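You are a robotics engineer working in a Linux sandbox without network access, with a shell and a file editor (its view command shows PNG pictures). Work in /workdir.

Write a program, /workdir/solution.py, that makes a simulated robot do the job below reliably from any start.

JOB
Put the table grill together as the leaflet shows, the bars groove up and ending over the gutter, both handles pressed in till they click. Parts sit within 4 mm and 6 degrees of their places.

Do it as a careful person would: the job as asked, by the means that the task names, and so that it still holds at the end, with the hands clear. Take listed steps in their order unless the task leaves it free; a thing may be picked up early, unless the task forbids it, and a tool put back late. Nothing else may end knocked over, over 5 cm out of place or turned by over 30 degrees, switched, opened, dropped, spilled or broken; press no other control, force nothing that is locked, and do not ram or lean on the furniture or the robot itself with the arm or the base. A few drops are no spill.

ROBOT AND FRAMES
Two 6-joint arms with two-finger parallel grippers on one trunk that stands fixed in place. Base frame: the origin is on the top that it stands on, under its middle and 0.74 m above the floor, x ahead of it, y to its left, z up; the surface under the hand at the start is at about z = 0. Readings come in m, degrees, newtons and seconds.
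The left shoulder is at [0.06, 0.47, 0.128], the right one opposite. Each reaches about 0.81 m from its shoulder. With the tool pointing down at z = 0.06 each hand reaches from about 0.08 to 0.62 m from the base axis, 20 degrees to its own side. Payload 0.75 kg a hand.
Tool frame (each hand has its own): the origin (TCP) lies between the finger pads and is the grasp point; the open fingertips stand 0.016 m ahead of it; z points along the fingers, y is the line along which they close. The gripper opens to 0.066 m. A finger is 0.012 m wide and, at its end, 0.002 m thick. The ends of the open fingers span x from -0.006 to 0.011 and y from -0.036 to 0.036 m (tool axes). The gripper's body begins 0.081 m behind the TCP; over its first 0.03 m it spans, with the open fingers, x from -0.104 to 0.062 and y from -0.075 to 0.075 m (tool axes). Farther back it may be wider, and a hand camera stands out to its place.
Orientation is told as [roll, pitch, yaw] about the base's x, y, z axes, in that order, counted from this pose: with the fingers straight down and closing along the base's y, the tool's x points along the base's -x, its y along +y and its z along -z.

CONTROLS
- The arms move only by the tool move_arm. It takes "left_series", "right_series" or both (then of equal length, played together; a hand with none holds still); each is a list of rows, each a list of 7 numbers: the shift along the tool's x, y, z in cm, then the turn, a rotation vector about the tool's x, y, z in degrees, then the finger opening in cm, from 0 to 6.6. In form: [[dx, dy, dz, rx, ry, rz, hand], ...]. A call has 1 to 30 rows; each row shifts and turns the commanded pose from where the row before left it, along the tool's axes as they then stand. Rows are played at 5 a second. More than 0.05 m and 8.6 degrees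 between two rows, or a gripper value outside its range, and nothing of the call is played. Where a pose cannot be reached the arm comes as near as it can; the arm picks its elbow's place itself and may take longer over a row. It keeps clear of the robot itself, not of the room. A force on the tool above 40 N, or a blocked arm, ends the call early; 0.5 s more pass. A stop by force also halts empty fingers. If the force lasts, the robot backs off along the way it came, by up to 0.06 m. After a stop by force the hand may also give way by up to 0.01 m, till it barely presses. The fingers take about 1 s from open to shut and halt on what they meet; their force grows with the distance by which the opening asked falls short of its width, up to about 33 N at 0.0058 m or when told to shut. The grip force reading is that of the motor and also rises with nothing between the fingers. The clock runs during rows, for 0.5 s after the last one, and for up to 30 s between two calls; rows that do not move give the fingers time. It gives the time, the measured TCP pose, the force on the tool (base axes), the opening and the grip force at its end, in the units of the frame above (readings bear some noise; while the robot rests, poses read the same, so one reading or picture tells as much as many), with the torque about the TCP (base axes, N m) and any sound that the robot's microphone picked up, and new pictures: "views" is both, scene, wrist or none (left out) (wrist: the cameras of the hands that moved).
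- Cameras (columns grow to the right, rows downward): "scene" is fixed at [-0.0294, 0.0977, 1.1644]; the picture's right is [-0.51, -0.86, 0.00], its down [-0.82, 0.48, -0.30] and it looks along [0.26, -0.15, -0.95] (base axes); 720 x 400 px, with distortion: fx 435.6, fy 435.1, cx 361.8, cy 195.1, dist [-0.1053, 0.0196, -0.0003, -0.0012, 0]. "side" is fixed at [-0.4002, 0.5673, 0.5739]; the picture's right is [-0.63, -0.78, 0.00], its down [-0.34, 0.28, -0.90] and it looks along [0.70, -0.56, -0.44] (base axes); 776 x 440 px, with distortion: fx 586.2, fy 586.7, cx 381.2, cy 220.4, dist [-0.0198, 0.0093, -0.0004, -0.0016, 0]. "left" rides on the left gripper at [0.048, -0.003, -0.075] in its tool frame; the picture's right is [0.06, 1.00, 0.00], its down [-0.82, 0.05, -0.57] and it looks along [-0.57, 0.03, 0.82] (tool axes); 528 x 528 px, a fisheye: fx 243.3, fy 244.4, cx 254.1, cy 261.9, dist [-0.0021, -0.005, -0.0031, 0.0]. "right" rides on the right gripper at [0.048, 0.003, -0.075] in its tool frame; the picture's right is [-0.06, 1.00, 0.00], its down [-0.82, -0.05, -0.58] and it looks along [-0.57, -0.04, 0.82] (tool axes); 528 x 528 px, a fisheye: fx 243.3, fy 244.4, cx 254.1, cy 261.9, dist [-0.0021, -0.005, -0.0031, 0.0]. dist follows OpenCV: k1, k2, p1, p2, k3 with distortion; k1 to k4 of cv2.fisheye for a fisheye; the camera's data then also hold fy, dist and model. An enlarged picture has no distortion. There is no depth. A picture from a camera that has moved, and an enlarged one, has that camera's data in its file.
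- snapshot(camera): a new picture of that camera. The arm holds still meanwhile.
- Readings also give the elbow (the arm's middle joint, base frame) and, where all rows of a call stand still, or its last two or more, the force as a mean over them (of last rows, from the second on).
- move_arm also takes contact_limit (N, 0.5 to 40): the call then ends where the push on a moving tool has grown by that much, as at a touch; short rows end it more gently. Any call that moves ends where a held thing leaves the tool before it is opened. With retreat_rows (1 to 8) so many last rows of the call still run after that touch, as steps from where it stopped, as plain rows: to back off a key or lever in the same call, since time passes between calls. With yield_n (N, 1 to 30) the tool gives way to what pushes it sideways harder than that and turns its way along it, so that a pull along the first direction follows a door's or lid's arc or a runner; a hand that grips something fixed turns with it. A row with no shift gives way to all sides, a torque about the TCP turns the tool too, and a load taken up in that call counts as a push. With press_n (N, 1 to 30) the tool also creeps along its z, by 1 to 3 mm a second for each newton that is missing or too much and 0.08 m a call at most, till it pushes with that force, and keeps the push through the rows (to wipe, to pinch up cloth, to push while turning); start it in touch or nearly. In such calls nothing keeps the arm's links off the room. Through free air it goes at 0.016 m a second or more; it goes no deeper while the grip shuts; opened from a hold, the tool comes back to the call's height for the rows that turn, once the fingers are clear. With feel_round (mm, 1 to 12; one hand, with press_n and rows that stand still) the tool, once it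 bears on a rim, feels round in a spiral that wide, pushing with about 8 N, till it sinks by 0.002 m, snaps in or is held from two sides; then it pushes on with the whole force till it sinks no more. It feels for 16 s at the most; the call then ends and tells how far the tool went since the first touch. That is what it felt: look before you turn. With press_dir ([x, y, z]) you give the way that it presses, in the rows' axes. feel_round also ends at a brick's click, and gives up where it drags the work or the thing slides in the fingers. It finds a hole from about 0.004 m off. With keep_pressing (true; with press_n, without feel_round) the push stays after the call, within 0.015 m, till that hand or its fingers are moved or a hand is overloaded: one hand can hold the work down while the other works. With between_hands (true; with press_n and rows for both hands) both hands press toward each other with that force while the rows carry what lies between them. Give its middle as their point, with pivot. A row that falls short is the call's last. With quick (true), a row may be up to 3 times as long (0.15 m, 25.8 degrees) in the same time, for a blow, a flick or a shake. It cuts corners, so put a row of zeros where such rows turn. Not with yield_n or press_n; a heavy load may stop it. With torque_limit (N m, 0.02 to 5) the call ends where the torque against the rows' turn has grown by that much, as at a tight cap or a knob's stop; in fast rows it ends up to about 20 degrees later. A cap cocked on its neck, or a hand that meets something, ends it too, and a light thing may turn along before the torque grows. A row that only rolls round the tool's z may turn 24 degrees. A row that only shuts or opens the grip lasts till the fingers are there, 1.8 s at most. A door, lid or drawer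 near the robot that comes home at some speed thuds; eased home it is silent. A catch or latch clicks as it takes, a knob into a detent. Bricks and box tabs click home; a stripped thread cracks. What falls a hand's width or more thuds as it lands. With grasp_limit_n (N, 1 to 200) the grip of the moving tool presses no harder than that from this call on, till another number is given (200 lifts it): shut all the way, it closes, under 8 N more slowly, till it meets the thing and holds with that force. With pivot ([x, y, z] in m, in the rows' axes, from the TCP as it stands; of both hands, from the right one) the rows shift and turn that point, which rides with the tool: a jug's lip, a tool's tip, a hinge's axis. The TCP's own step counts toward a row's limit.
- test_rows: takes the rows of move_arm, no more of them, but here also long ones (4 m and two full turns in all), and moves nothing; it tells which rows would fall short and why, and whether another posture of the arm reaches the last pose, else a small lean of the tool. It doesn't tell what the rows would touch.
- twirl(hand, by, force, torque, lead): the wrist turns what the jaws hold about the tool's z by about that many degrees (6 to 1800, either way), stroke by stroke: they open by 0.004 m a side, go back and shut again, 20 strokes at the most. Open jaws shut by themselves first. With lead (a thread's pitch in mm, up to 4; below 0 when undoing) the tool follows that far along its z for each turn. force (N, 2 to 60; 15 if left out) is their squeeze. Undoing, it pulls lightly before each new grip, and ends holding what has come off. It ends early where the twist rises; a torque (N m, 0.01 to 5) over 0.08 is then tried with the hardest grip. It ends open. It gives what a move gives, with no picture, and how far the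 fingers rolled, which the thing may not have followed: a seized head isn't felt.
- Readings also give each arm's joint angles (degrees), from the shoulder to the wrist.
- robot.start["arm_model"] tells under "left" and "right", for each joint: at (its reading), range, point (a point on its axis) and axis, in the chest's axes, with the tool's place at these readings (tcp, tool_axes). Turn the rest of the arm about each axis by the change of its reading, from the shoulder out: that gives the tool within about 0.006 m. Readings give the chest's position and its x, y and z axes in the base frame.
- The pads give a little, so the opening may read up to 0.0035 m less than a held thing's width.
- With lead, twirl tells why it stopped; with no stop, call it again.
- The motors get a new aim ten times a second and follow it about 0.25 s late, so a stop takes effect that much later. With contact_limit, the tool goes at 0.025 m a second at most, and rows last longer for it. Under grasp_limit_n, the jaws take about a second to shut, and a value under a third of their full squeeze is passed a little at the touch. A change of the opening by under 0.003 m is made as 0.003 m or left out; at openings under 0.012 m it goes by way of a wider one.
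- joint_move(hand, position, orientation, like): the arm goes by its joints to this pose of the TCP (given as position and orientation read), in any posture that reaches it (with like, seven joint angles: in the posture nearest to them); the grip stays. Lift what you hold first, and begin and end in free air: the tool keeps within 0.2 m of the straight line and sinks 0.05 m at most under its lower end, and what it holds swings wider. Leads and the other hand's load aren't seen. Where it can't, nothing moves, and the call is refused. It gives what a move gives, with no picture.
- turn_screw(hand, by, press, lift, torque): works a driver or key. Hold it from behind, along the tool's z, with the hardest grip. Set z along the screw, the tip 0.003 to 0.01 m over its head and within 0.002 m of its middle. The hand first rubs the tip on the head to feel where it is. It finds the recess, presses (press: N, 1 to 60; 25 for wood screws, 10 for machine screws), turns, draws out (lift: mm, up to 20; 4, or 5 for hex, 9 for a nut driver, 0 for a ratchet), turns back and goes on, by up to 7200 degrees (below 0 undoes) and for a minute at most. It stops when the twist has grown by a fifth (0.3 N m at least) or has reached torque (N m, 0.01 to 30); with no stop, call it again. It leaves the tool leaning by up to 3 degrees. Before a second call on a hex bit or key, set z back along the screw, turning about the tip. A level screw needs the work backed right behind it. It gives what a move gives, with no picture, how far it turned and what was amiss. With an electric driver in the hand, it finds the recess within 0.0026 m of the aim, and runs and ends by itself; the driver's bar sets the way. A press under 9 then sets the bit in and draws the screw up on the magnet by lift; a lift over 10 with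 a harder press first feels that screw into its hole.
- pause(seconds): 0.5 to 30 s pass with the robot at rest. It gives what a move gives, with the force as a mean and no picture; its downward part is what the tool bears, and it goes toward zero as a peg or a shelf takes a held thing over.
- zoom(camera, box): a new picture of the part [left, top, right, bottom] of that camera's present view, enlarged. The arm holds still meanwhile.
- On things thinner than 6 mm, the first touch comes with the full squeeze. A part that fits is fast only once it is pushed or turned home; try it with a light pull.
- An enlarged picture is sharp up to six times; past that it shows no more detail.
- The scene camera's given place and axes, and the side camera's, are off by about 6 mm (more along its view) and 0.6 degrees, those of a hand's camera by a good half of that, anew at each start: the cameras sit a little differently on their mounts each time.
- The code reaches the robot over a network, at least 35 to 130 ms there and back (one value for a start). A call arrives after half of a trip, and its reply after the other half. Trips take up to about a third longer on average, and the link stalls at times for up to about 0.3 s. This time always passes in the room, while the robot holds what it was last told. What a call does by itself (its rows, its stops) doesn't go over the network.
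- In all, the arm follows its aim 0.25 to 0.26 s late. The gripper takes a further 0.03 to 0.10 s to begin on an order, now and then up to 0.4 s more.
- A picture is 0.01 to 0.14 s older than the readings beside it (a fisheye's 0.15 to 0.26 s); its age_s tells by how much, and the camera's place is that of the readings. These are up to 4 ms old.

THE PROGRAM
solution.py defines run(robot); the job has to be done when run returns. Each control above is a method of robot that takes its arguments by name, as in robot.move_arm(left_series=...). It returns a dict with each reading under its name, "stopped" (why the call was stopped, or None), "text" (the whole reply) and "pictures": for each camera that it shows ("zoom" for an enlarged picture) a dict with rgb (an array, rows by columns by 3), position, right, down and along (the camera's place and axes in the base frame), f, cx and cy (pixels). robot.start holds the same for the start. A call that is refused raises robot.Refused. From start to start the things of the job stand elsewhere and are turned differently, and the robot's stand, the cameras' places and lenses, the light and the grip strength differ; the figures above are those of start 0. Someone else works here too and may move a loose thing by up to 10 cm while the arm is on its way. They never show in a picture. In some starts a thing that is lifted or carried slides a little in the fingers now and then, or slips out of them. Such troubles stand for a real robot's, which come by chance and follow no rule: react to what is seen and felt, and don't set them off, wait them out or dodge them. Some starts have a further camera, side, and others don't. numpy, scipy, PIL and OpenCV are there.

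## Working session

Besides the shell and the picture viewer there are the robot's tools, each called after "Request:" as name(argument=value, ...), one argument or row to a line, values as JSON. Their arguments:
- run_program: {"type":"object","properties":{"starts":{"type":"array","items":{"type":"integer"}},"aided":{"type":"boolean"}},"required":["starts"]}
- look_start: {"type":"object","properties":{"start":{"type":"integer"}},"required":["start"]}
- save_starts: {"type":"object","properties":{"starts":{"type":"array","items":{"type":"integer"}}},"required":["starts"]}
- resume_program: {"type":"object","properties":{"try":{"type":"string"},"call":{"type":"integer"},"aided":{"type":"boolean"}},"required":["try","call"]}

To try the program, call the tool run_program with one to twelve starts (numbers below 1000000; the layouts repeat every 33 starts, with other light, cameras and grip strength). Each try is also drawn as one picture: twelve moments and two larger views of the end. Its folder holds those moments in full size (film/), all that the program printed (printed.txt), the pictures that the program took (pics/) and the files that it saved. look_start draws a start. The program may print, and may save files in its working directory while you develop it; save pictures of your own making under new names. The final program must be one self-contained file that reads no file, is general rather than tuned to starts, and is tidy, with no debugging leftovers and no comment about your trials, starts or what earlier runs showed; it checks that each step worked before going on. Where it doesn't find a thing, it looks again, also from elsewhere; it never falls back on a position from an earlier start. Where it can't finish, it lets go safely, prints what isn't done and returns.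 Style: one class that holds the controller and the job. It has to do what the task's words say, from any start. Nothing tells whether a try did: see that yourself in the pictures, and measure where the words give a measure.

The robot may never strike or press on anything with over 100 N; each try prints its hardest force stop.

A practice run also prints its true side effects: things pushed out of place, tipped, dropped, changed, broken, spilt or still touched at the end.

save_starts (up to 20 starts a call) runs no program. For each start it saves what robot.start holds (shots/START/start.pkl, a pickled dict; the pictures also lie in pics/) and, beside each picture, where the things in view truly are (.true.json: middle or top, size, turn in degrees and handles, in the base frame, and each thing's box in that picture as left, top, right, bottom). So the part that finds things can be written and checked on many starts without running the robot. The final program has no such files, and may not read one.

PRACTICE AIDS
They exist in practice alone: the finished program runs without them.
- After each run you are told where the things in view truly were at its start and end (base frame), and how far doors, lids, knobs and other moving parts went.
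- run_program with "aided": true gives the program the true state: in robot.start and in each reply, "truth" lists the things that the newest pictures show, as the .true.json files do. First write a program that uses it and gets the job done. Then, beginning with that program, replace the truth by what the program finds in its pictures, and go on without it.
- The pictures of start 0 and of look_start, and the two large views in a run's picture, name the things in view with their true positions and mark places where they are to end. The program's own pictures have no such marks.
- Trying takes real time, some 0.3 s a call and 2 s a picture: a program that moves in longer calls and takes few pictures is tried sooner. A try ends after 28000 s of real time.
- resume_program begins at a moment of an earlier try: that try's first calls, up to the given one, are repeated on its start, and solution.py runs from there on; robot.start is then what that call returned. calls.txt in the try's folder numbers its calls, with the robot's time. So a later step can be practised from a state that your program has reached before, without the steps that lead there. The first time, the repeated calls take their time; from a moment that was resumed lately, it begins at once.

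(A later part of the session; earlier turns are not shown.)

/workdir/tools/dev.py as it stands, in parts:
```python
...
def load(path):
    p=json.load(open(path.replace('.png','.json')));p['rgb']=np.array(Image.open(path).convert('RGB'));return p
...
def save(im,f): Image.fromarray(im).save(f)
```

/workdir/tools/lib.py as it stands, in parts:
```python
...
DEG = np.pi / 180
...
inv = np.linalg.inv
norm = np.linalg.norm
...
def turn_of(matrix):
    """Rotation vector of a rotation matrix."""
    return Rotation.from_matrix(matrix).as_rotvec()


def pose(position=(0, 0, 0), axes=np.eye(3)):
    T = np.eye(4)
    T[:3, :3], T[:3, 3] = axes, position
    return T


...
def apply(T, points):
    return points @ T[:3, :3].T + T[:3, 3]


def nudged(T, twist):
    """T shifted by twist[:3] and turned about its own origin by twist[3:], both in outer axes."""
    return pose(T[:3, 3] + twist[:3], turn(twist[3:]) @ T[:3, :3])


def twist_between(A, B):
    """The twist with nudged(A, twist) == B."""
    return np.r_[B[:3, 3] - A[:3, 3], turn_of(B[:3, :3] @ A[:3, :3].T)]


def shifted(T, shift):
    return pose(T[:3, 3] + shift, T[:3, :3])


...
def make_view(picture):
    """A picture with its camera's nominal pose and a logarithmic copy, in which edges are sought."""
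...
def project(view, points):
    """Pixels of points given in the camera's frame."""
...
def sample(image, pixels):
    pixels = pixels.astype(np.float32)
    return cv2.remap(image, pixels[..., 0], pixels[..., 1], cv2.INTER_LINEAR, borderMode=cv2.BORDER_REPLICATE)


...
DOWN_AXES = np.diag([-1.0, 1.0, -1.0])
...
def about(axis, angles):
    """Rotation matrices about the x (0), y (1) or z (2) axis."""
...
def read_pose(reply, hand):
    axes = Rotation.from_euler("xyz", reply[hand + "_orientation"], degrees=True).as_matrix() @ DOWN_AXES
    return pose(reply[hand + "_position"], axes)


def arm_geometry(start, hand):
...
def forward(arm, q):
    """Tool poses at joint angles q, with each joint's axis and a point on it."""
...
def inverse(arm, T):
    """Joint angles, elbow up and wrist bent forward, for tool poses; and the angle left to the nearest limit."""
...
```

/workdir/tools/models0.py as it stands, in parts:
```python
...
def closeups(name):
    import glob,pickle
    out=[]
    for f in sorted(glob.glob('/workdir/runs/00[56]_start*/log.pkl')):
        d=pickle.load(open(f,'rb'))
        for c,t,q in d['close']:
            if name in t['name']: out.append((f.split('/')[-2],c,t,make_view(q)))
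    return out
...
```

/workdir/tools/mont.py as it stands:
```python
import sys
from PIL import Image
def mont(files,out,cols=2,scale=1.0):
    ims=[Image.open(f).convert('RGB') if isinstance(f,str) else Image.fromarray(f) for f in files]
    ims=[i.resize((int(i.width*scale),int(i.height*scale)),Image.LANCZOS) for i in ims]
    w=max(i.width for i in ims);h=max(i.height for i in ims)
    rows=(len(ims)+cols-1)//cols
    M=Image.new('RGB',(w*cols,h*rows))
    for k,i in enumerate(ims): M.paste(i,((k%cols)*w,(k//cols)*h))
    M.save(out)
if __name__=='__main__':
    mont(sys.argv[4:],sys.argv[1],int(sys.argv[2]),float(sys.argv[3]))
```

```bash
cd /workdir; cat > /tmp/e1.py <<'E'

import pickle
def run(robot):
    np.set_printoptions(precision=2,suppress=True,linewidth=200)
    h='right';arm=arm_geometry(robot.start,h);S=Record(cmd=read_pose(robot.start,h));log=[]
    def play(poses,g=0.0,tag='',**kw):
        rows=[]
        for T in poses:
            D=inv(S.cmd)@T;rows.append([*(D[:3,3]*100),*(turn_of(D[:3,:3])/DEG),g]);S.cmd=T
        r=robot.move_arm(right_series=[[float(x) for x in row] for row in rows],**kw)
        log.append((tag,S.cmd,{k:v for k,v in r.items()}));return r
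    def line(T,n): 
        tw=twist_between(S.cmd,T);return [nudged(S.cmd,tw*(k+1)/n) for k in range(n)]
    T0=pose([.3,-.12,.2],DOWN_AXES@about(2,0.5))
    play(line(T0,10));q0=inverse(arm,T0)[0]
    for k in [*range(0,16),*range(14,-16,-1),*range(-14,1)]:
        play([forward(arm,q0+k*0.12*DEG)[0]],tag='stair')
    for k in range(4): play([S.cmd]*5,tag='creep')
    rng=np.random.default_rng(0)
    for amp in (0.6,1.2,2.0):
      for k in range(4):
        q1=q0+rng.uniform(-6,6,6)*DEG;play(line(forward(arm,q1)[0],5),tag='go')
        play([forward(arm,q1+amp*DEG*(-1)**i*(1-i/10))[0] for i in range(11)],tag='dither%.1f'%amp)
    T1=pose([.41,-.35,.12],DOWN_AXES);play(line(T1,12),tag='over')
    play(line(shifted(T1,[0,0,-.08]),6),tag='down')
    r=play(line(shifted(T1,[0,0,-.125]),10),tag='touch',contact_limit=6);print(r['text'])
    r=play([S.cmd]*3,tag='still');print(r['right_position'],r['right_ft_force'])
    r=play(line(shifted(S.cmd,[0,0,.04]),4),tag='up');print(r['right_position'],r['right_ft_force'])
    r=play(line(shifted(S.cmd,[0,0,.02]),4),tag='up');print(r['right_position'],r['right_ft_force'])
    r=play(line(shifted(S.cmd,[0,0,-.05]),4),tag='up');print(r['right_position'],r['right_ft_force'])
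    r=play([S.cmd]*15,tag='press',press_n=10);print(r['text'])
    r=play(line(shifted(S.cmd,[0,0,.04]),4),tag='up');print(r['right_position'],r['right_ft_force'])
    r=play(line(shifted(S.cmd,[0,0,.1]),6),tag='up',g=6.6,views='wrist')
    for b in ([0,0,528,528],[132,132,396,396],[40,40,240,240],[300,100,500,200],[200,20,288,108]):
        z=robot.zoom(camera='right',box=b);p=z['pictures']['zoom'];print(b,{k:(v if k!='rgb' else v.shape) for k,v in p.items()});log.append(('zoom',b,z))
    pickle.dump((robot.start,log),open('log.pkl','wb'))
E
cat tools/lib.py /tmp/e1.py > solution.py
```

```text
(no output)
```

Request:
run_program(
  starts=[0],
)

```text
start 0: the program crashed; ended at 93 s after 84 calls; force stops 0; side effects: none; picture: runs/008_start0/film.png
truly, at the start (base frame, m): grill firebox middle [0.232, -0.052, 0.051], turned 10.0 degrees; fire brick middle [0.289, -0.236, 0.01], turned -3.0 degrees; fire brick middle [0.167, -0.317, 0.01], turned 0.0 degrees; ember pan middle [0.338, -0.515, 0.01], turned -50.0 degrees; grease cup middle [0.438, -0.044, 0.017], turned 95.0 degrees; grease gutter middle [0.557, -0.311, 0.009], turned -108.0 degrees; notched rail middle [0.46, 0.25, 0.02], turned -90.0 degrees; notched rail middle [0.546, 0.283, 0.015], turned -74.0 degrees; grooved grill bar middle [0.438, 0.437, 0.009], turned -89.0 degrees; grooved grill bar middle [0.315, 0.307, 0.019], turned -90.0 degrees; grooved grill bar middle [0.315, 0.269, 0.019], turned -90.0 degrees; grooved grill bar middle [0.315, 0.231, 0.019], turned -90.0 degrees; grooved grill bar middle [0.315, 0.193, 0.019], turned -90.0 degrees; grooved grill bar middle [0.315, 0.155, 0.019], turned -90.0 degrees; wooden grill handle middle [0.522, 0.06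, 0.007], turned 81.0 degrees; wooden grill handle middle [0.584, -0.125, 0.011], turned -119.0 degrees
truly, at the end (base frame, m): grill firebox middle [0.232, -0.052, 0.051], turned 10.0 degrees; fire brick middle [0.289, -0.236, 0.01], turned -3.0 degrees; fire brick middle [0.167, -0.317, 0.01], turned 0.0 degrees; ember pan middle [0.338, -0.515, 0.01], turned -50.0 degrees; grease cup middle [0.438, -0.044, 0.017], turned 95.0 degrees; grease gutter middle [0.557, -0.311, 0.009], turned -108.0 degrees; notched rail middle [0.46, 0.25, 0.02], turned -90.0 degrees; notched rail middle [0.546, 0.283, 0.015], turned -74.0 degrees; grooved grill bar middle [0.438, 0.437, 0.009], turned -89.0 degrees; grooved grill bar middle [0.315, 0.307, 0.019], turned -90.0 degrees; grooved grill bar middle [0.315, 0.269, 0.019], turned -90.0 degrees; grooved grill bar middle [0.315, 0.231, 0.019], turned -90.0 degrees; grooved grill bar middle [0.315, 0.193, 0.019], turned -90.0 degrees; grooved grill bar middle [0.315, 0.155, 0.019], turned -90.0 degrees; wooden grill handle middle [0.522, 0.06, 0.007], turned 81.0 degrees; wooden grill handle middle [0.584, -0.125, 0.011], turned -119.0 degrees
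Traceback (most recent call last):
  File "solution.py", line 485, in run
    play([forward(arm,q1+amp*DEG*(-1)**i*(1-i/10))[0] for i in range(11)],tag='dither%.1f'%amp)
    ~~~~^^^^^^^^^^^^^^^^^^^^^^^^^^^^^^^^^^^^^^^^^^^^^^^^^^^^^^^^^^^^^^^^^^^^^^^^^^^^^^^^^^^^^^^
  File "solution.py", line 472, in play
    r=robot.move_arm(right_series=[[float(x) for x in row] for row in rows],**kw)
Refused: row 2 steps farther than a row can; nothing moved
```

```bash
cd /workdir; sed -i 's/(0.6,1.2,2.0)/(0.5,0.8,1.1)/' /tmp/e1.py; cat tools/lib.py /tmp/e1.py > solution.py
```

```text
(no output)
```

Request:
run_program(
  starts=[0],
)

```text
start 0: the program ran to its end; ended at 128 s after 105 calls; force stops 0; side effects: none; picture: runs/009_start0/film.png
truly, at the start (base frame, m): grill firebox middle [0.232, -0.052, 0.051], turned 10.0 degrees; fire brick middle [0.289, -0.236, 0.01], turned -3.0 degrees; fire brick middle [0.167, -0.317, 0.01], turned 0.0 degrees; ember pan middle [0.338, -0.515, 0.01], turned -50.0 degrees; grease cup middle [0.438, -0.044, 0.017], turned 95.0 degrees; grease gutter middle [0.557, -0.311, 0.009], turned -108.0 degrees; notched rail middle [0.46, 0.25, 0.02], turned -90.0 degrees; notched rail middle [0.546, 0.283, 0.015], turned -74.0 degrees; grooved grill bar middle [0.438, 0.437, 0.009], turned -89.0 degrees; grooved grill bar middle [0.315, 0.307, 0.019], turned -90.0 degrees; grooved grill bar middle [0.315, 0.269, 0.019], turned -90.0 degrees; grooved grill bar middle [0.315, 0.231, 0.019], turned -90.0 degrees; grooved grill bar middle [0.315, 0.193, 0.019], turned -90.0 degrees; grooved grill bar middle [0.315, 0.155, 0.019], turned -90.0 degrees; wooden grill handle middle [0.522, 0.06, 0.007], turned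 81.0 degrees; wooden grill handle middle [0.584, -0.125, 0.011], turned -119.0 degrees
truly, at the end (base frame, m): grill firebox middle [0.232, -0.052, 0.051], turned 10.0 degrees; fire brick middle [0.289, -0.236, 0.01], turned -3.0 degrees; fire brick middle [0.167, -0.317, 0.01], turned 0.0 degrees; ember pan middle [0.338, -0.515, 0.01], turned -50.0 degrees; grease cup middle [0.438, -0.044, 0.017], turned 95.0 degrees; grease gutter middle [0.557, -0.311, 0.009], turned -108.0 degrees; notched rail middle [0.46, 0.25, 0.02], turned -90.0 degrees; notched rail middle [0.546, 0.283, 0.015], turned -74.0 degrees; grooved grill bar middle [0.438, 0.437, 0.009], turned -89.0 degrees; grooved grill bar middle [0.315, 0.307, 0.019], turned -90.0 degrees; grooved grill bar middle [0.315, 0.269, 0.019], turned -90.0 degrees; grooved grill bar middle [0.315, 0.231, 0.019], turned -90.0 degrees; grooved grill bar middle [0.315, 0.193, 0.019], turned -90.0 degrees; grooved grill bar middle [0.315, 0.155, 0.019], turned -90.0 degrees; wooden grill handle middle [0.522, 0.06, 0.007], turned 81.0 degrees; wooden grill handle middle [0.584, -0.125, 0.011], turned -119.0 degrees
-0.0001, 0.0001, 1.0]]
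stopped in row 9 (right hand): the force on the tool changed by as much as was asked; the commanded pose now lies on the row's line, as far along as the tool got
[0.4125, -0.346, 0.0158] [-0.7, 0.2, 0.8]
[0.4076, -0.3472, 0.048] [-0.4, -1.3, -1.9]
[0.4071, -0.3474, 0.0678] [0.1, 0.0, -1.9]
[0.4152, -0.3452, 0.0305] [0.4, 0.8, 0.9]
time: 124.3
left_position: [0.3221, 0.1449, 0.2501]
left_orientation: [1.0, 1.0, -0.1]
left_ft_force: [0.1, -0.7, 0.3]
left_mean force: [0.06, 0.02, 0.03]
left_moment: [0.01, 0.01, -0.01]
left_finger_gap: 0.0659
left_grip_force: 0.1
left_joint angles: [51.0, 13.0, 0.0, 68.8, 0.2, 99.6, 50.9]
left_elbow: [0.1391, 0.3718, 0.4071]
right_position: [0.4159, -0.345, 0.0157]
right_orientation: [1.4, -1.1, -0.6]
right_ft_force: [-2.0, -1.0, 11.8]
right_mean force: [-1.82, -0.84, 9.01]
right_moment: [-0.03, 0.19, -0.01]
right_finger_gap: 0.0
right_grip_force: 23.1
right_joint angles: [18.9, 15.3, 0.0, 113.0, 1.2, 50.2, 18.6]
right_elbow: [0.189, -0.426, 0.402]
right joints allow a turn about the tool's z of: [150.0, -190.0]
chest position: [0.0001, -0.0001, 0.1279]
chest axes: [[1.0, 0.0, 0.0001], [0.0, 1.0, -0.0001], [-0.0001, 0.0001, 1.0]]
[0.408, -0.3473, 0.0409] [0.5, 0.2, -0.7]
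[0, 0, 528, 528] {'position': array([ 0.36, -0.35,  0.21]), 'right': array([0.06, 1.  , 0.01]), 'down': array([ 0.82, -0.06,  0.57]), 'along': array([ 0.56, -0.03, -0.82]), 'f': 123.1, 'cx': 263.8, 'cy': 263.8, 'age_s': 0.187, 'rgb': (528, 528, 3)}
[132, 132, 396, 396] {'position': array([ 0.36, -0.35,  0.21]), 'right': array([0.06, 1.  , 0.01]), 'down': array([ 0.82, -0.06,  0.57]), 'along': array([ 0.56, -0.03, -0.82]), 'f': 378.7, 'cx': 238.7, 'cy': 258.4, 'age_s': 0.157, 'rgb': (528, 528, 3)}
[40, 40, 240, 240] {'position': array([ 0.36, -0.35,  0.21]), 'right': array([0.06, 1.  , 0.01]), 'down': array([ 0.82, -0.06,  0.57]), 'along': array([ 0.56, -0.03, -0.82]), 'f': 253.1, 'cx': 542.5, 'cy': 542.5, 'age_s': 0.16, 'rgb': (528, 528, 3)}
[300, 100, 500, 200] {'position': array([ 0.36, -0.35,  0.21]), 'right': array([0.06, 1.  , 0.01]), 'down': array([ 0.82, -0.06,  0.57]), 'along': array([ 0.56, -0.03, -0.82]), 'f': 270.9, 'cx': -53.1, 'cy': 580.8, 'age_s': 0.174, 'rgb': (528, 528, 3)}
[200, 20, 288, 108] {'position': array([ 0.36, -0.35,  0.21]), 'right': array([0.06, 1.  , 0.01]), 'down': array([ 0.82, -0.06,  0.57]), 'along': array([ 0.56, -0.03, -0.82]), 'f': 600.0, 'cx': 305.8, 'cy': 966.5, 'age_s': 0.177, 'rgb': (528, 528, 3)}
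```

```bash
cd /workdir; cat > /tmp/k6.py <<'E'
import sys,pickle;sys.path.insert(0,'/workdir/tools')
from lib import *
np.set_printoptions(precision=2,suppress=True,linewidth=200)
s,log=pickle.load(open('runs/009_start0/log.pkl','rb'));arm=arm_geometry(s,'right')
q0=None
for i,(tag,Tc,r) in enumerate(log):
    if tag=='zoom': continue
    Tr=read_pose(r,'right');q=inverse(arm,Tr)[0];qc=inverse(arm,Tc)[0]
    if q0 is None: q0=qc
    if tag=='stair':
        if i%2: print(tag,'%.2f'%((qc-q0)[0]/DEG),(q-q0)/DEG,'lag',(qc-q)/DEG)
    else: print(tag,'lag',(qc-q)/DEG,(Tr[:3,3]-Tc[:3,3])*1000,Tc[2,3].round(4),r['right_ft_force'],r['time'])
for t,T,r in log:
    if t=='touch': print(r['text'][-900:],r['stopped'])
    if t=='press': print(r['stopped'])
E
python3 /tmp/k6.py
```

```text
 lag [ 0.22 -0.74  0.41  0.15 -0.16  0.26] [ 2.8  0.3 -3.3] 0.2 [2.3, 2.0, 0.7] 2.6
stair -0.00 [-0.25  0.68 -0.3  -0.04  0.01 -0.2 ] lag [ 0.25 -0.68  0.3   0.04 -0.01  0.2 ]
stair 0.24 [ 0.15  0.65 -0.04 -0.08  0.19  0.2 ] lag [ 0.09 -0.41  0.28  0.32  0.05  0.04]
stair 0.48 [ 0.19  0.7  -0.01  0.39  0.45  0.23] lag [ 0.29 -0.22  0.49  0.09  0.03  0.25]
stair 0.72 [0.5  0.64 0.57 0.33 0.63 0.53] lag [0.22 0.08 0.15 0.39 0.09 0.19]
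stair 0.96 [0.69 0.66 0.99 0.78 0.83 0.7 ] lag [ 0.27  0.3  -0.03  0.18  0.13  0.26]
stair 1.20 [1.06 0.66 1.07 0.98 0.97 0.96] lag [0.14 0.54 0.13 0.22 0.23 0.24]
stair 1.44 [1.32 0.76 1.52 1.23 1.13 1.19] lag [ 0.12  0.68 -0.08  0.21  0.31  0.25]
stair 1.68 [1.49 0.95 1.63 1.52 1.33 1.63] lag [0.19 0.73 0.05 0.16 0.35 0.05]
stair 1.68 [1.59 1.31 1.63 1.58 1.77 1.81] lag [ 0.09  0.37  0.05  0.1  -0.09 -0.13]
stair 1.44 [1.58 1.32 1.61 1.6  1.49 1.8 ] lag [-0.14  0.12 -0.17 -0.16 -0.05 -0.36]
stair 1.20 [1.41 1.32 1.55 1.21 1.32 1.66] lag [-0.21 -0.12 -0.35 -0.01 -0.12 -0.46]
stair 0.96 [1.24 1.33 1.28 0.94 0.97 1.51] lag [-0.28 -0.37 -0.32  0.02 -0.01 -0.55]
stair 0.72 [1.21 1.25 1.26 0.65 0.86 1.51] lag [-0.49 -0.53 -0.54  0.07 -0.14 -0.79]
stair 0.48 [0.84 1.05 1.15 0.4  0.35 1.17] lag [-0.36 -0.57 -0.67  0.08  0.13 -0.69]
stair 0.24 [0.79 0.94 0.72 0.14 0.25 1.03] lag [-0.55 -0.7  -0.48  0.1  -0.01 -0.79]
stair -0.00 [ 0.45  0.72  0.17 -0.08  0.01  0.7 ] lag [-0.45 -0.72 -0.17  0.08 -0.01 -0.7 ]
stair -0.24 [-0.01  0.38  0.13 -0.31 -0.44  0.35] lag [-0.23 -0.62 -0.37  0.07  0.2  -0.59]
stair -0.48 [-0.22  0.28  0.01 -0.49 -0.44 -0.16] lag [-0.26 -0.76 -0.49  0.01 -0.04 -0.32]
stair -0.72 [-0.46 -0.05 -0.2  -0.7  -0.73 -0.39] lag [-0.26 -0.67 -0.52 -0.02  0.01 -0.33]
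stair -0.96 [-0.68 -0.34 -0.6  -0.88 -1.07 -0.63] lag [-0.28 -0.62 -0.36 -0.08  0.11 -0.33]
stair -1.20 [-0.88 -0.41 -0.75 -1.15 -1.08 -0.82] lag [-0.32 -0.79 -0.45 -0.05 -0.12 -0.38]
stair -1.44 [-1.09 -0.85 -0.79 -1.31 -1.74 -1.05] lag [-0.35 -0.59 -0.65 -0.13  0.3  -0.39]
stair -1.68 [-1.43 -0.96 -1.25 -1.51 -1.81 -1.41] lag [-0.25 -0.72 -0.43 -0.17  0.13 -0.27]
stair -1.68 [-1.58 -0.98 -1.29 -1.58 -1.96 -1.47] lag [-0.1  -0.7  -0.39 -0.1   0.28 -0.21]
stair -1.44 [-1.55 -1.08 -1.16 -1.51 -1.68 -1.53] lag [ 0.11 -0.36 -0.28  0.07  0.24  0.09]
stair -1.20 [-1.35 -1.06 -1.23 -1.5  -1.03 -1.33] lag [ 0.15 -0.14  0.03  0.3  -0.17  0.13]
stair -0.96 [-1.23 -1.07 -1.22 -1.   -1.06 -1.21] lag [0.27 0.11 0.26 0.04 0.1  0.25]
stair -0.72 [-0.84 -1.06 -0.89 -0.97 -0.99 -0.8 ] lag [0.12 0.34 0.17 0.25 0.27 0.08]
stair -0.48 [-0.67 -0.78 -0.64 -0.59 -0.46 -0.72] lag [ 0.19  0.3   0.16  0.11 -0.02  0.24]
stair -0.24 [-0.38 -0.78 -0.31 -0.61 -0.68 -0.43] lag [0.14 0.54 0.07 0.37 0.44 0.19]
stair -0.00 [-0.21 -0.51 -0.08 -0.2  -0.34 -0.25] lag [0.21 0.51 0.08 0.2  0.34 0.25]
creep lag [ 0.18  0.53 -0.01  0.2   0.4   0.23] [ 2.1 -0.6  3.9] 0.2 [-0.2, 0.8, 0.8] 51.5
creep lag [0.17 0.47 0.04 0.21 0.32 0.31] [ 2.  -0.6  3.7] 0.2 [0.8, -0.1, 1.4] 53.0
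creep lag [ 0.15  0.51 -0.07  0.21  0.39  0.3 ] [ 1.8 -0.7  3.4] 0.2 [-0.1, 1.0, 0.3] 54.6
creep lag [ 0.14  0.52 -0.13  0.21  0.43  0.29] [ 1.7 -0.7  3.2] 0.2 [0.5, 0.5, 1.4] 56.2
go lag [ 0.18 -0.85 -0.43 -0.13 -0.05  0.19] [ 0.91 -0.27 -8.73] 0.2505 [-0.2, 0.2, -1.0] 57.7
dither0.5 lag [-0.16 -0.47 -0.24  0.09  0.12 -0.27] [-0.29  1.13 -4.73] 0.2505 [0.8, 0.3, 0.3] 60.5
go lag [-0.28  0.61  0.27  0.36  0.26 -0.65] [0.03 1.48 5.5 ] 0.1789 [-0.1, 0.7, 1.2] 62.1
dither0.5 lag [-0.21  0.23  0.02  0.18 -0.02 -0.1 ] [-0.87  0.28  1.7 ] 0.1789 [-0.4, -1.3, 0.5] 64.8
go lag [ 0.32 -0.46 -0.05 -0.12  0.38  0.13] [ 2.48  0.7  -3.51] 0.2262 [1.9, 2.7, 0.4] 66.6
dither0.5 lag [-0.11 -0.49 -0.02  0.18  0.28 -0.1 ] [ 0.78  1.6  -3.41] 0.2262 [1.3, 2.1, 0.4] 69.4
go lag [-0.41  0.52 -0.75  0.02 -0.   -0.  ] [-4.29 -0.71 -0.18] 0.2377 [-1.2, -2.8, -0.7] 71.0
dither0.5 lag [-0.23  0.15 -0.33 -0.07  0.03 -0.23] [-2.29  0.29 -0.68] 0.2377 [-0.6, -1.5, -2.0] 73.7
go lag [ 0.25 -0.26  0.77  0.35  0.04 -0.16] [4.37 1.33 1.82] 0.1815 [0.4, 1.5, 0.7] 75.3
dither0.8 lag [-0.1  -0.18 -0.03  0.38  0.16 -0.14] [ 0.87  0.13 -1.58] 0.1815 [0.6, 0.2, 0.3] 78.1
go lag [ 0.28 -0.18 -0.89 -0.06  0.14 -0.44] [ 0.6  -2.69 -6.21] 0.2338 [-1.1, -1.2, -1.6] 79.6
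dither0.8 lag [-0.22 -0.22 -0.15  0.22  0.28 -0.34] [-0.3   1.21 -2.41] 0.2338 [-0.4, 0.0, -0.6] 82.4
go lag [-0.18  0.57  0.28 -0.18  0.31 -0.17] [-0.34  2.85  5.05] 0.1411 [0.1, 0.7, 1.3] 84.0
dither0.8 lag [-0.06 -0.07  0.1   0.18  0.07 -0.12] [ 0.56  0.45 -0.05] 0.1411 [0.4, -1.2, 0.5] 86.7
go lag [ 0.26 -1.05 -0.3   0.09 -0.43  0.32] [ 1.48 -1.9  -9.81] 0.223 [-0.2, -0.2, -1.4] 88.3
dither0.8 lag [-0.19 -0.62 -0.11  0.16  0.11 -0.27] [-0.22  1.3  -5.41] 0.223 [0.6, 1.7, 0.1] 91.1
go lag [-0.17  0.26  0.86 -0.37 -0.05 -0.51] [0.14 4.15 5.68] 0.1565 [0.5, -0.2, 1.3] 92.6
dither1.1 lag [ 0.05 -0.26  0.08 -0.14  0.08 -0.03] [ 0.34  0.65 -1.52] 0.1565 [0.4, 0.5, -0.1] 95.4
go lag [ 0.14 -0.79 -0.56  0.27 -0.29 -0.07] [ 0.81 -2.25 -9.28] 0.2358 [0.9, -0.7, -1.2] 97.0
dither1.1 lag [-0.14 -0.21 -0.43  0.13  0.51 -0.46] [ 0.01  0.95 -3.78] 0.2358 [-0.3, 0.6, -0.9] 99.8
go lag [ 0.2   0.36 -1.04 -0.11  0.29 -0.1 ] [-0.6  -2.9  -3.13] 0.2555 [-2.1, -2.2, -1.6] 101.3
dither1.1 lag [-0.21  0.05 -0.55  0.09  0.53 -0.19] [-1.    0.9  -2.53] 0.2555 [-0.5, 1.1, 0.0] 104.1
go lag [-0.21  0.43  0.51 -0.37  0.36  0.05] [-0.44  4.09  5.56] 0.1695 [0.7, 0.3, 0.6] 105.7
dither1.1 lag [-0.06 -0.1  -0.29 -0.09  0.16 -0.43] [-0.94  0.09 -2.24] 0.1695 [-0.5, 0.3, -0.8] 108.4
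over lag [-0.08 -0.46  0.21 -0.71  0.16 -0.44] [ 0.6  3.2 -1.9] 0.12 [1.4, 0.5, 0.5] 111.4
down lag [-0.1   0.37  0.3  -0.82  0.1  -0.24] [1.7 3.8 3.7] 0.04 [-0.2, -0.1, 1.4] 113.2
touch lag [ 0.01  2.46  1.2  -1.13 -2.82  0.22] [ 2.5  4.  20.7] -0.005 [-1.0, -0.2, 3.7] 115.4
still lag [ 0.01  2.47  1.2  -1.13 -2.84  0.22] [ 2.5  4.  20.8] -0.005 [-0.7, 0.2, 0.8] 116.6
up lag [ 0.    1.38  0.94 -1.17 -2.72  0.23] [-2.4  2.8 13. ] 0.035 [-0.4, -1.3, -1.9] 118.0
up lag [ 0.02  1.26  1.03 -1.16 -2.78  0.18] [-2.9  2.6 12.8] 0.055 [0.1, 0.0, -1.9] 119.3
up lag [ 0.04  2.75  1.85 -1.12 -3.23  0.22] [ 5.2  4.8 25.5] 0.005 [0.4, 0.8, 0.9] 120.7
press lag [ 0.08  1.    1.02 -1.24 -0.52  0.27] [ 5.9  5.  10.7] 0.005 [-2.0, -1.0, 11.8] 124.3
up lag [ 0.05 -0.55 -0.14 -1.22  0.19  0.23] [-2.   2.7 -4.1] 0.045 [0.5, 0.2, -0.7] 125.7
up lag [ 0.19 -0.31 -0.75 -0.79  0.69  0.2 ] [-1.6  1.  -5.8] 0.145 [-0.1, -1.1, -1.0] 127.4
1, 0.1449, 0.2501]
left_orientation: [1.0, 1.0, -0.1]
left_ft_force: [-0.3, 0.2, -0.5]
left_moment: [-0.02, 0.01, 0.0]
left_finger_gap: 0.0659
left_grip_force: 0.0
left_joint angles: [51.0, 13.0, 0.0, 68.8, 0.2, 99.6, 50.9]
left_elbow: [0.1391, 0.3718, 0.4071]
right_position: [0.4125, -0.346, 0.0157]
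right_orientation: [1.1, -0.5, -0.5]
right_ft_force: [-1.0, -0.2, 3.7]
right_moment: [-0.02, 0.01, -0.05]
right_finger_gap: 0.0
right_grip_force: 23.4
right_joint angles: [18.9, 15.2, 0.0, 113.3, 1.1, 50.8, 18.7]
right_elbow: [0.1889, -0.4258, 0.4019]
right joints allow a turn about the tool's z of: [150.0, -190.0]
chest position: [0.0001, -0.0001, 0.1279]
chest axes: [[1.0, 0.0, 0.0001], [0.0, 1.0, -0.0001], [-0.0001, 0.0001, 1.0]]
stopped in row 9 (right hand): the force on the tool changed by as much as was asked; the commanded pose now lies on the row's line, as far along as the tool got stopped in row 9 (right hand): the force on the tool changed by as much as was asked; the commanded pose now lies on the row's line, as far along as the tool got
None
```

```bash
cd /workdir
cat > /tmp/m1.py <<'E'
import sys,pickle,glob;sys.path.insert(0,'/workdir/tools')
from lib import *
from mont import mont
ims=[]
for f in sorted(glob.glob('runs/00[56]_start*/log.pkl')):
    d=pickle.load(open(f,'rb'))
    X,Y=np.meshgrid(np.arange(.85,0,-.0028),np.arange(.75,-.75,-.0028),indexing='ij');P=np.stack([X,Y,0*X],-1)
    v=make_view(d['base']);px=project(v,apply(inv(v.T),P));im=sample(v.rgb,px)
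    im=np.ascontiguousarray((255*(im/255.)**.75).astype(np.uint8));cv2.putText(im,f.split('/')[1]+' %s'%v.T[:3,3].round(2),(5,295),0,.45,(255,255,0));ims.append(im)
mont(ims,'/tmp/ortho9.png',3,1)
E
python3 /tmp/m1.py
```

```text
(no output)
```

View /tmp/ortho9.png

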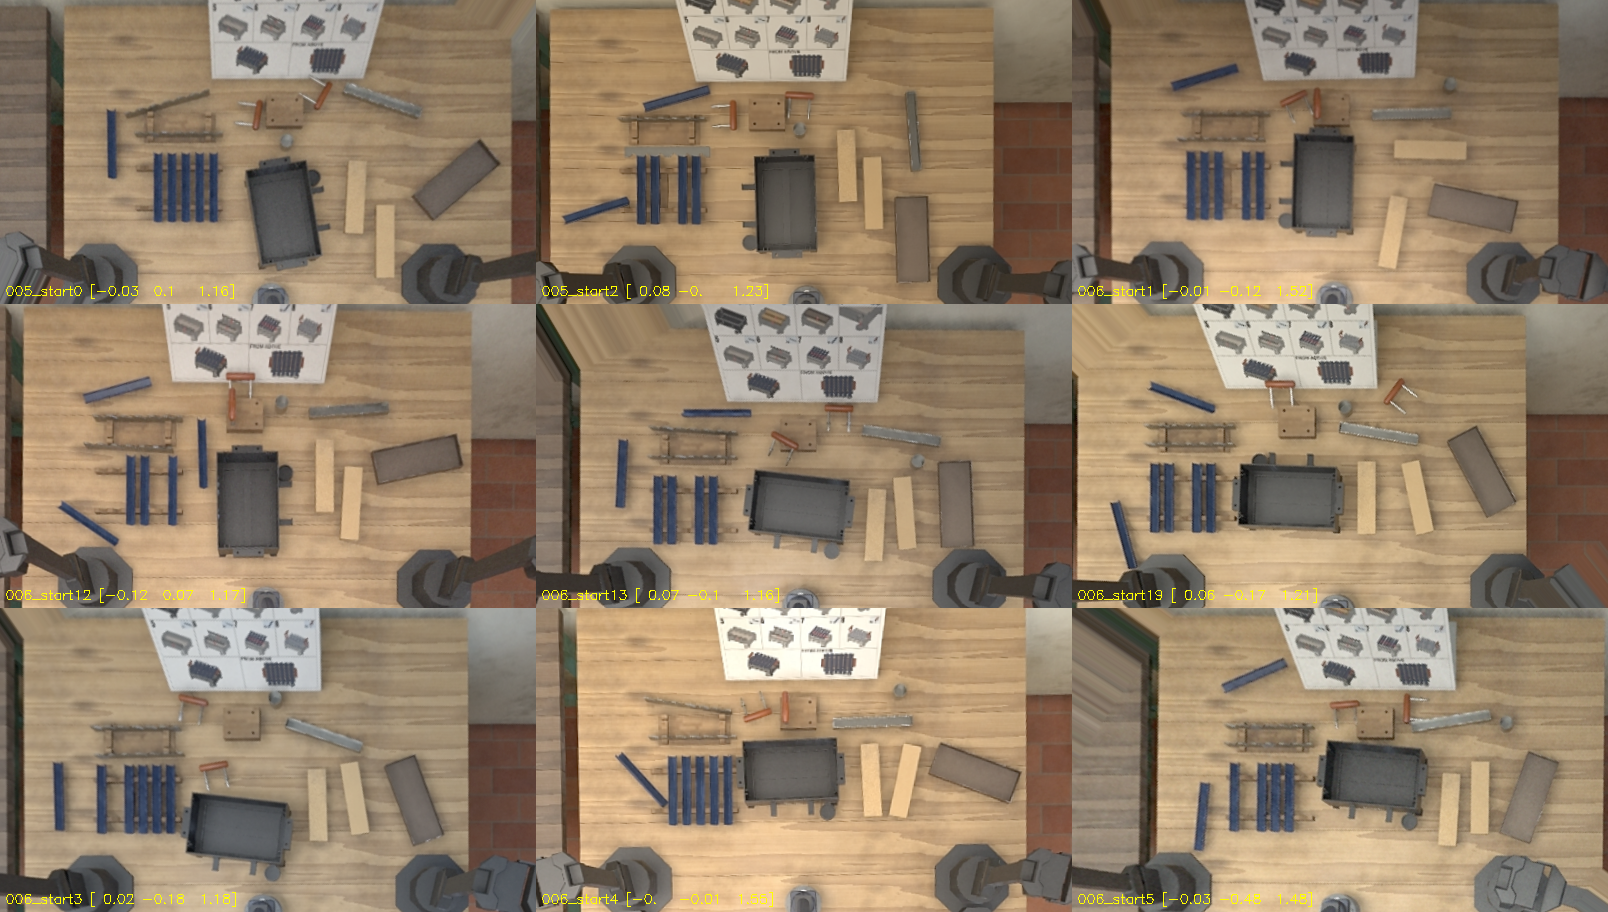

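```bash
cd /workdir; ls runs/009_start0/film; python3 -c "
from PIL import Image
im=Image.open('runs/009_start0/film.png');print(im.size)
w,h=im.size
im.crop((0,h-int(h*0.42),w,h)).save('/tmp/film009.png')"
```

```text
00_0s.png
01_11s.png
02_22s.png
03_33s.png
04_44s.png
05_55s.png
06_67s.png
07_80s.png
08_93s.png
09_106s.png
10_118s.png
11_128s.png
(1280, 1000)
```

View /tmp/film009.png

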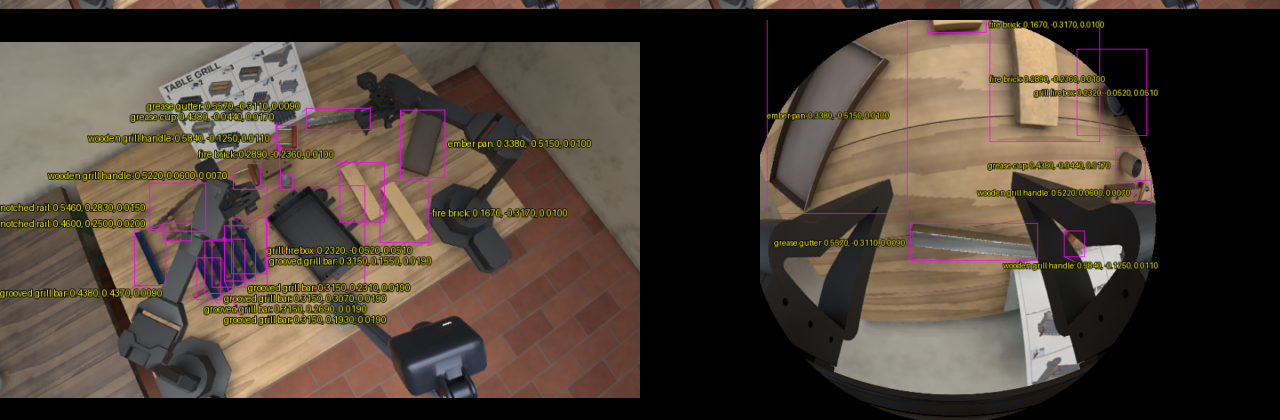

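```bash
cd /workdir; cat > /tmp/e2.py <<'E'

import pickle
def run(robot):
    np.set_printoptions(precision=2,suppress=True,linewidth=200)
    h='right';arm=arm_geometry(robot.start,h);S=Record(q=inverse(arm,read_pose(robot.start,h))[0],lag=np.zeros(6),T=read_pose(robot.start,h));log=[];pics=[]
    FR=np.array([.25,.6,.35,.15,.15,.3])*DEG
    def play(path,tag,k=1.0,eps=0.03,g=6.6,still=0,**kw):
        q,lag=S.q,S.lag;aims=[q+lag]
        for t in path:
            st=t-q;lag=np.where(np.abs(st)>eps*DEG,np.sign(st)*FR*k,lag);aims.append(t+lag);q=t
        T=forward(arm,np.array(aims))[0];rows=[]
        for A,B in zip(T,T[1:]):
            D=inv(A)@B;rows.append([*(D[:3,3]*100),*(turn_of(D[:3,:3])/DEG),g])
        r=robot.move_arm(right_series=[[float(x) for x in row] for row in rows]+[[0,0,0,0,0,0,g]]*still,**kw)
        q0=S.q;S.T=read_pose(r,h);S.q=inverse(arm,S.T)[0];S.lag=np.clip(aims[-1]-S.q,-FR,FR)
        log.append((tag,q0,np.array(path),np.array(aims),S.q,S.T));return r
    def line(T,n):
        tw=twist_between(S.T,T);u=np.arange(1,n+1)/n;u=u*u*(3-2*u)
        return [inverse(arm,nudged(S.T,tw*k))[0] for k in u]
    rng=np.random.default_rng(0)
    for mode,(k,gain,eps) in enumerate([(1,1,.03),(.6,1,.03),(.8,.7,.06)]):
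      for i in range(7):
        T=pose([.28+rng.uniform(-.08,.08),-.1+rng.uniform(-.08,.12),.19],about(1,rng.uniform(-.1,.1))@about(0,rng.uniform(0.1,.4))@DOWN_AXES@about(2,rng.uniform(-1,1)))
        play(line(T,26 if i==0 else 26),('go',mode));qt=inverse(arm,T)[0];es=[]
        for n in range(8):
            es.append(norm(S.T[:3,3]-T[:3,3])*1000)
            play([S.q+gain*(qt-S.q)],('fix',mode),k,eps)
        es.append(norm(S.T[:3,3]-T[:3,3])*1000);ds=[]
        for n in range(1,7):
            U=shifted(T,[0,0,-.003*n]);play(line(U,2),('down',mode),k,eps);ds.append(norm((S.T[:3,3]-U[:3,3])[:2])*1000)
        print(mode,np.array(es),np.array(ds))
    for p in ([.5,-.12,.17],[.5,0.0,.17],[.45,0,.26]):
        T=pose(p,about(2,.5)@about(1,-.5)@about(2,-.3)@DOWN_AXES)
        r=play(line(T,26),'look',still=3,views='wrist');pics.append(r['pictures']['right'])
        v=make_view(r['pictures']['right'])
        for c in ([.66,-.09,.04],[.66,.09,.04],[.72,0,.1]):
            u=project(v,apply(inv(v.T),np.array(c)));w=85 if c[2]<.05 else 150
            b=np.clip([*(u-w),*(u+w)],0,528)
            pics.append(robot.zoom(camera='right',box=[int(x) for x in b])['pictures']['zoom'])
    pickle.dump((robot.start,log,pics),open('log.pkl','wb'))
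E
cat tools/lib.py /tmp/e2.py > solution.py
```

```text
(no output)
```

Request:
run_program(
  starts=[0],
)

```text
start 0: the program ran to its end; ended at 394 s after 327 calls; force stops 0; side effects: none; picture: runs/010_start0/film.png
truly, at the start (base frame, m): grill firebox middle [0.232, -0.052, 0.051], turned 10.0 degrees; fire brick middle [0.289, -0.236, 0.01], turned -3.0 degrees; fire brick middle [0.167, -0.317, 0.01], turned 0.0 degrees; ember pan middle [0.338, -0.515, 0.01], turned -50.0 degrees; grease cup middle [0.438, -0.044, 0.017], turned 95.0 degrees; grease gutter middle [0.557, -0.311, 0.009], turned -108.0 degrees; notched rail middle [0.46, 0.25, 0.02], turned -90.0 degrees; notched rail middle [0.546, 0.283, 0.015], turned -74.0 degrees; grooved grill bar middle [0.438, 0.437, 0.009], turned -89.0 degrees; grooved grill bar middle [0.315, 0.307, 0.019], turned -90.0 degrees; grooved grill bar middle [0.315, 0.269, 0.019], turned -90.0 degrees; grooved grill bar middle [0.315, 0.231, 0.019], turned -90.0 degrees; grooved grill bar middle [0.315, 0.193, 0.019], turned -90.0 degrees; grooved grill bar middle [0.315, 0.155, 0.019], turned -90.0 degrees; wooden grill handle middle [0.522, 0.06, 0.007], turned 81.0 degrees; wooden grill handle middle [0.584, -0.125, 0.011], turned -119.0 degrees
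truly, at the end (base frame, m): grill firebox middle [0.232, -0.052, 0.051], turned 10.0 degrees; fire brick middle [0.289, -0.236, 0.01], turned -3.0 degrees; fire brick middle [0.167, -0.317, 0.01], turned 0.0 degrees; ember pan middle [0.338, -0.515, 0.01], turned -50.0 degrees; grease cup middle [0.438, -0.044, 0.017], turned 95.0 degrees; grease gutter middle [0.557, -0.311, 0.009], turned -108.0 degrees; notched rail middle [0.46, 0.25, 0.02], turned -90.0 degrees; notched rail middle [0.546, 0.283, 0.015], turned -74.0 degrees; grooved grill bar middle [0.438, 0.437, 0.009], turned -89.0 degrees; grooved grill bar middle [0.315, 0.307, 0.019], turned -90.0 degrees; grooved grill bar middle [0.315, 0.269, 0.019], turned -90.0 degrees; grooved grill bar middle [0.315, 0.231, 0.019], turned -90.0 degrees; grooved grill bar middle [0.315, 0.193, 0.019], turned -90.0 degrees; grooved grill bar middle [0.315, 0.155, 0.019], turned -90.0 degrees; wooden grill handle middle [0.522, 0.06, 0.007], turned 81.0 degrees; wooden grill handle middle [0.584, -0.125, 0.011], turned -119.0 degrees
0 [0.32 2.04 1.07 1.34 1.22 0.64 0.58 0.39 1.76] [0.66 0.73 1.39 0.32 0.63 0.47]
0 [3.74 1.05 2.33 1.69 1.72 1.03 1.17 1.06 1.69] [0.72 1.23 0.88 0.07 0.46 0.28]
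0 [1.64 3.28 0.96 1.34 0.26 2.9  0.55 0.65 0.57] [0.61 0.26 0.46 0.14 1.05 0.36]
0 [6.61 3.7  1.42 2.19 1.09 0.71 0.27 1.36 0.86] [0.89 1.75 0.45 0.39 0.78 0.41]
0 [2.12 1.13 1.28 1.68 0.32 1.32 2.22 1.59 1.12] [1.17 0.53 1.97 0.49 0.84 0.92]
0 [7.22 6.53 1.84 0.95 1.17 2.28 1.03 0.7  3.04] [0.37 0.29 0.25 0.1  1.59 1.02]
0 [1.8  2.16 1.63 2.4  1.46 2.32 1.24 0.58 2.59] [0.72 1.13 1.71 0.93 0.69 0.46]
1 [3.22 4.54 1.59 1.46 0.65 0.59 0.89 0.6  0.6 ] [0.92 0.77 1.4  0.83 1.29 1.77]
1 [4.58 1.75 0.94 0.69 0.81 0.62 0.37 0.42 0.51] [1.39 0.78 1.34 0.76 0.86 0.53]
1 [2.68 1.41 1.2  1.17 0.97 0.92 0.81 0.94 0.45] [2.03 0.23 0.09 0.9  0.4  0.93]
1 [2.92 1.73 1.04 2.   2.22 1.13 1.36 1.43 1.48] [0.77 0.85 0.37 0.74 0.91 1.78]
1 [3.77 2.88 3.11 3.02 1.03 1.58 1.97 1.88 1.04] [1.28 1.2  1.   1.4  0.98 1.15]
1 [0.66 0.77 1.59 1.06 0.8  0.8  1.92 1.12 0.87] [1.89 1.8  0.96 0.91 0.91 1.03]
1 [5.05 1.16 2.09 1.56 1.52 1.48 1.36 1.36 1.23] [1.6  1.12 1.   0.86 0.79 0.13]
2 [5.98 5.03 4.37 2.81 2.29 1.97 1.28 0.89 2.16] [1.03 1.07 1.16 2.14 1.51 1.13]
2 [2.56 4.03 4.21 1.26 0.81 0.83 0.9  0.94 0.99] [2.04 1.72 0.26 0.46 1.11 0.37]
2 [3.75 3.3  2.49 1.56 1.12 0.82 0.7  1.02 0.95] [0.95 0.62 0.92 1.46 0.73 0.89]
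2 [4.68 1.7  2.03 2.2  1.55 1.41 1.34 1.2  1.86] [0.65 1.22 0.91 0.28 0.48 0.53]
2 [3.44 1.43 1.9  1.36 0.92 0.35 0.47 0.31 0.3 ] [0.14 1.02 0.09 0.16 0.21 0.31]
2 [3.15 4.   3.35 2.33 2.43 0.9  0.87 0.83 0.75] [2.12 0.49 0.79 1.01 1.06 0.66]
2 [3.17 3.92 3.82 1.56 0.86 1.6  1.05 0.41 1.14] [1.69 1.65 0.69 0.64 0.5  0.42]
```

```bash
cd /workdir; cat > /tmp/k7.py <<'E'
import sys,pickle;sys.path.insert(0,'/workdir/tools')
from lib import *
np.set_printoptions(precision=2,suppress=True,linewidth=200)
s,log,pics=pickle.load(open('runs/010_start0/log.pkl','rb'));arm=arm_geometry(s,'right')
C=read_pose(s,'right');qc0=inverse(arm,C)[0];R=[]
for i,(tag,q0,path,aims,q,T) in enumerate(log):
    A=forward(arm,aims)[0];C=C@inv(A[0])@A[-1];qc=inverse(arm,C)[0]
    R.append((tag,(qc-qc0)/DEG,(q-q0)/DEG,(qc-q)/DEG));qc0=qc
for r in R[45:60]+R[120:135]: print(r[0][0].ljust(5),'dc',r[1],'dq',r[2],'lag',r[3])
from mont import mont
mont([p['rgb'] for p in pics],'/tmp/leaf1.png',4,0.7)
E
python3 /tmp/k7.py
```

```text
go    dc [ 24.86  12.92 -21.65  -2.87   0.2  -10.29] dq [ 24.98  13.24 -21.27  -3.36   0.34  -9.33] lag [ 0.21  0.18 -0.35  0.26 -0.24 -0.59]
fix   dc [-0.5  -1.2  -0.22  0.52 -0.35 -0.38] dq [-0.03 -0.09 -0.36 -0.04 -0.16 -0.35] lag [-0.26 -0.93 -0.21  0.82 -0.43 -0.61]
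fix   dc [-0.08 -0.47  0.7   0.55 -0.19 -0.03] dq [-0.   -0.37  0.08  0.47 -0.49 -0.07] lag [-0.35 -1.04  0.41  0.9  -0.13 -0.58]
fix   dc [-0.08 -0.1   0.06  0.08  0.3   0.6 ] dq [ 0.01 -0.07  0.08  0.46  0.37  0.04] lag [-0.44 -1.07  0.38  0.52 -0.2  -0.02]
fix   dc [-0.1  -0.03 -0.03 -0.38 -0.3   0.  ] dq [-0.06 -0.14  0.11 -0.28 -0.48 -0.  ] lag [-0.48 -0.96  0.25  0.42 -0.02 -0.01]
fix   dc [-0.03  1.2  -0.68 -0.11  0.41  0.01] dq [-0.07  0.   -0.04 -0.11  0.43 -0.03] lag [-0.44  0.24 -0.4   0.42 -0.05  0.02]
fix   dc [ 0.5   0.1  -0.1   0.01 -0.03  0.03] dq [ 0.    0.1  -0.12  0.03  0.04  0.31] lag [ 0.06  0.24 -0.38  0.4  -0.12 -0.26]
fix   dc [ 0.03  0.    0.02 -0.02 -0.27 -0.6 ] dq [ 0.06  0.04  0.06 -0.06 -0.49 -0.29] lag [ 0.03  0.2  -0.42  0.43  0.09 -0.56]
fix   dc [-0.04 -1.2  -0.03  0.3   0.41  0.01] dq [-0.01  0.02 -0.04  0.01  0.61 -0.05] lag [ 0.   -1.02 -0.41  0.72 -0.1  -0.5 ]
down  dc [-0.01 -0.04  1.25  0.03 -0.86  0.01] dq [-0.01 -0.17  0.52  0.05 -1.02 -0.  ] lag [-0.   -0.89  0.32  0.71  0.05 -0.49]
down  dc [ 0.01  1.22  0.57 -0.01 -0.56 -0.03] dq [ 0.04  0.01  0.28  0.34 -0.21 -0.19] lag [-0.04  0.33  0.62  0.35 -0.3  -0.33]
down  dc [-0.05  0.17  0.83 -0.34 -0.65  0.46] dq [ 0.02  0.2   1.14 -0.59 -0.87  0.39] lag [-0.1   0.3   0.3   0.6  -0.08 -0.26]
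down  dc [-0.39  0.    0.52  0.31 -0.55 -0.65] dq [-0.02  0.15  0.13  0.04 -0.13 -0.03] lag [-0.47  0.16  0.7   0.87 -0.5  -0.88]
down  dc [-0.06 -1.14  0.62  0.24 -0.76 -0.35] dq [-0.   -0.05  0.51  0.29 -0.77 -0.49] lag [-0.53 -0.93  0.82  0.82 -0.49 -0.73]
down  dc [-0.04 -0.01  0.61 -0.05 -0.55  0.55] dq [-0.02 -0.05  1.25  0.01 -1.2  -0.02] lag [-0.55 -0.89  0.18  0.76  0.16 -0.15]
go    dc [-3.7   2.88 -9.53 -9.37 13.19  4.56] dq [-3.51  2.9  -8.59 -9.09 13.03  4.12] lag [-0.43  0.57 -0.73  0.04  0.05  0.1 ]
fix   dc [-0.05 -0.96 -0.42  0.24 -0.25 -0.48] dq [-0.07  0.01 -0.38  0.2  -0.16 -0.13] lag [-0.41 -0.4  -0.76  0.08 -0.03 -0.25]
fix   dc [-0.   -0.   -0.04 -0.18  0.18  0.36] dq [ 0.02  0.01 -0.12 -0.22  0.02  0.05] lag [-0.43 -0.41 -0.68  0.12  0.13  0.06]
fix   dc [ 0.    0.   -0.    0.18  0.   -0.  ] dq [-0.02  0.01 -0.05 -0.01  0.03  0.09] lag [-0.41 -0.42 -0.63  0.31  0.1  -0.03]
fix   dc [-0.   -0.   -0.01  0.02  0.01 -0.36] dq [ 0.03 -0.04  0.01  0.06 -0.05  0.12] lag [-0.45 -0.38 -0.66  0.27  0.16 -0.51]
fix   dc [-0.01 -0.02 -0.03  0.02  0.01 -0.06] dq [-0.07 -0.03  0.06  0.09 -0.08 -0.1 ] lag [-0.39 -0.37 -0.74  0.2   0.25 -0.47]
fix   dc [ 0.    0.01  0.04 -0.2   0.08 -0.  ] dq [ 0.02  0.01 -0.08 -0.15  0.21 -0.03] lag [-0.41 -0.37 -0.63  0.15  0.12 -0.45]
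fix   dc [-0.   -0.   -0.    0.18 -0.18  0.  ] dq [-0.02 -0.02 -0.02  0.08 -0.02 -0.04] lag [-0.39 -0.35 -0.61  0.25 -0.03 -0.41]
fix   dc [ 0.    0.02  0.02 -0.    0.   -0.02] dq [ 0.01  0.01 -0.04 -0.    0.02  0.01] lag [-0.4  -0.35 -0.55  0.25 -0.05 -0.45]
down  dc [-0.05  0.79  0.89  0.02 -0.55 -0.06] dq [-0.05  0.    0.    0.07 -0.4  -0.23] lag [-0.4   0.43  0.33  0.2  -0.2  -0.27]
down  dc [-0.    0.07  0.88 -0.03 -0.7   0.03] dq [-0.07 -0.    1.02  0.05 -1.   -0.22] lag [-0.33  0.51  0.19  0.12  0.1  -0.02]
down  dc [ 0.36  0.08  0.48 -0.06 -0.55  0.16] dq [-0.01  0.05  0.28  0.02 -0.48  0.02] lag [0.04 0.53 0.39 0.05 0.03 0.12]
down  dc [ 0.    0.08  0.53 -0.05 -0.55 -0.05] dq [-0.03  0.01  0.7   0.   -0.58 -0.01] lag [0.07 0.6  0.22 0.   0.06 0.09]
down  dc [ 0.01  0.09  0.46 -0.03 -0.55  0.  ] dq [ 0.01  0.13  0.43  0.02 -0.55 -0.08] lag [ 0.07  0.56  0.25 -0.05  0.07  0.17]
down  dc [ 0.    0.09  0.46 -0.02 -0.54 -0.  ] dq [ 0.02  0.09  0.6  -0.   -0.56  0.05] lag [ 0.05  0.57  0.11 -0.07  0.08  0.11]
```

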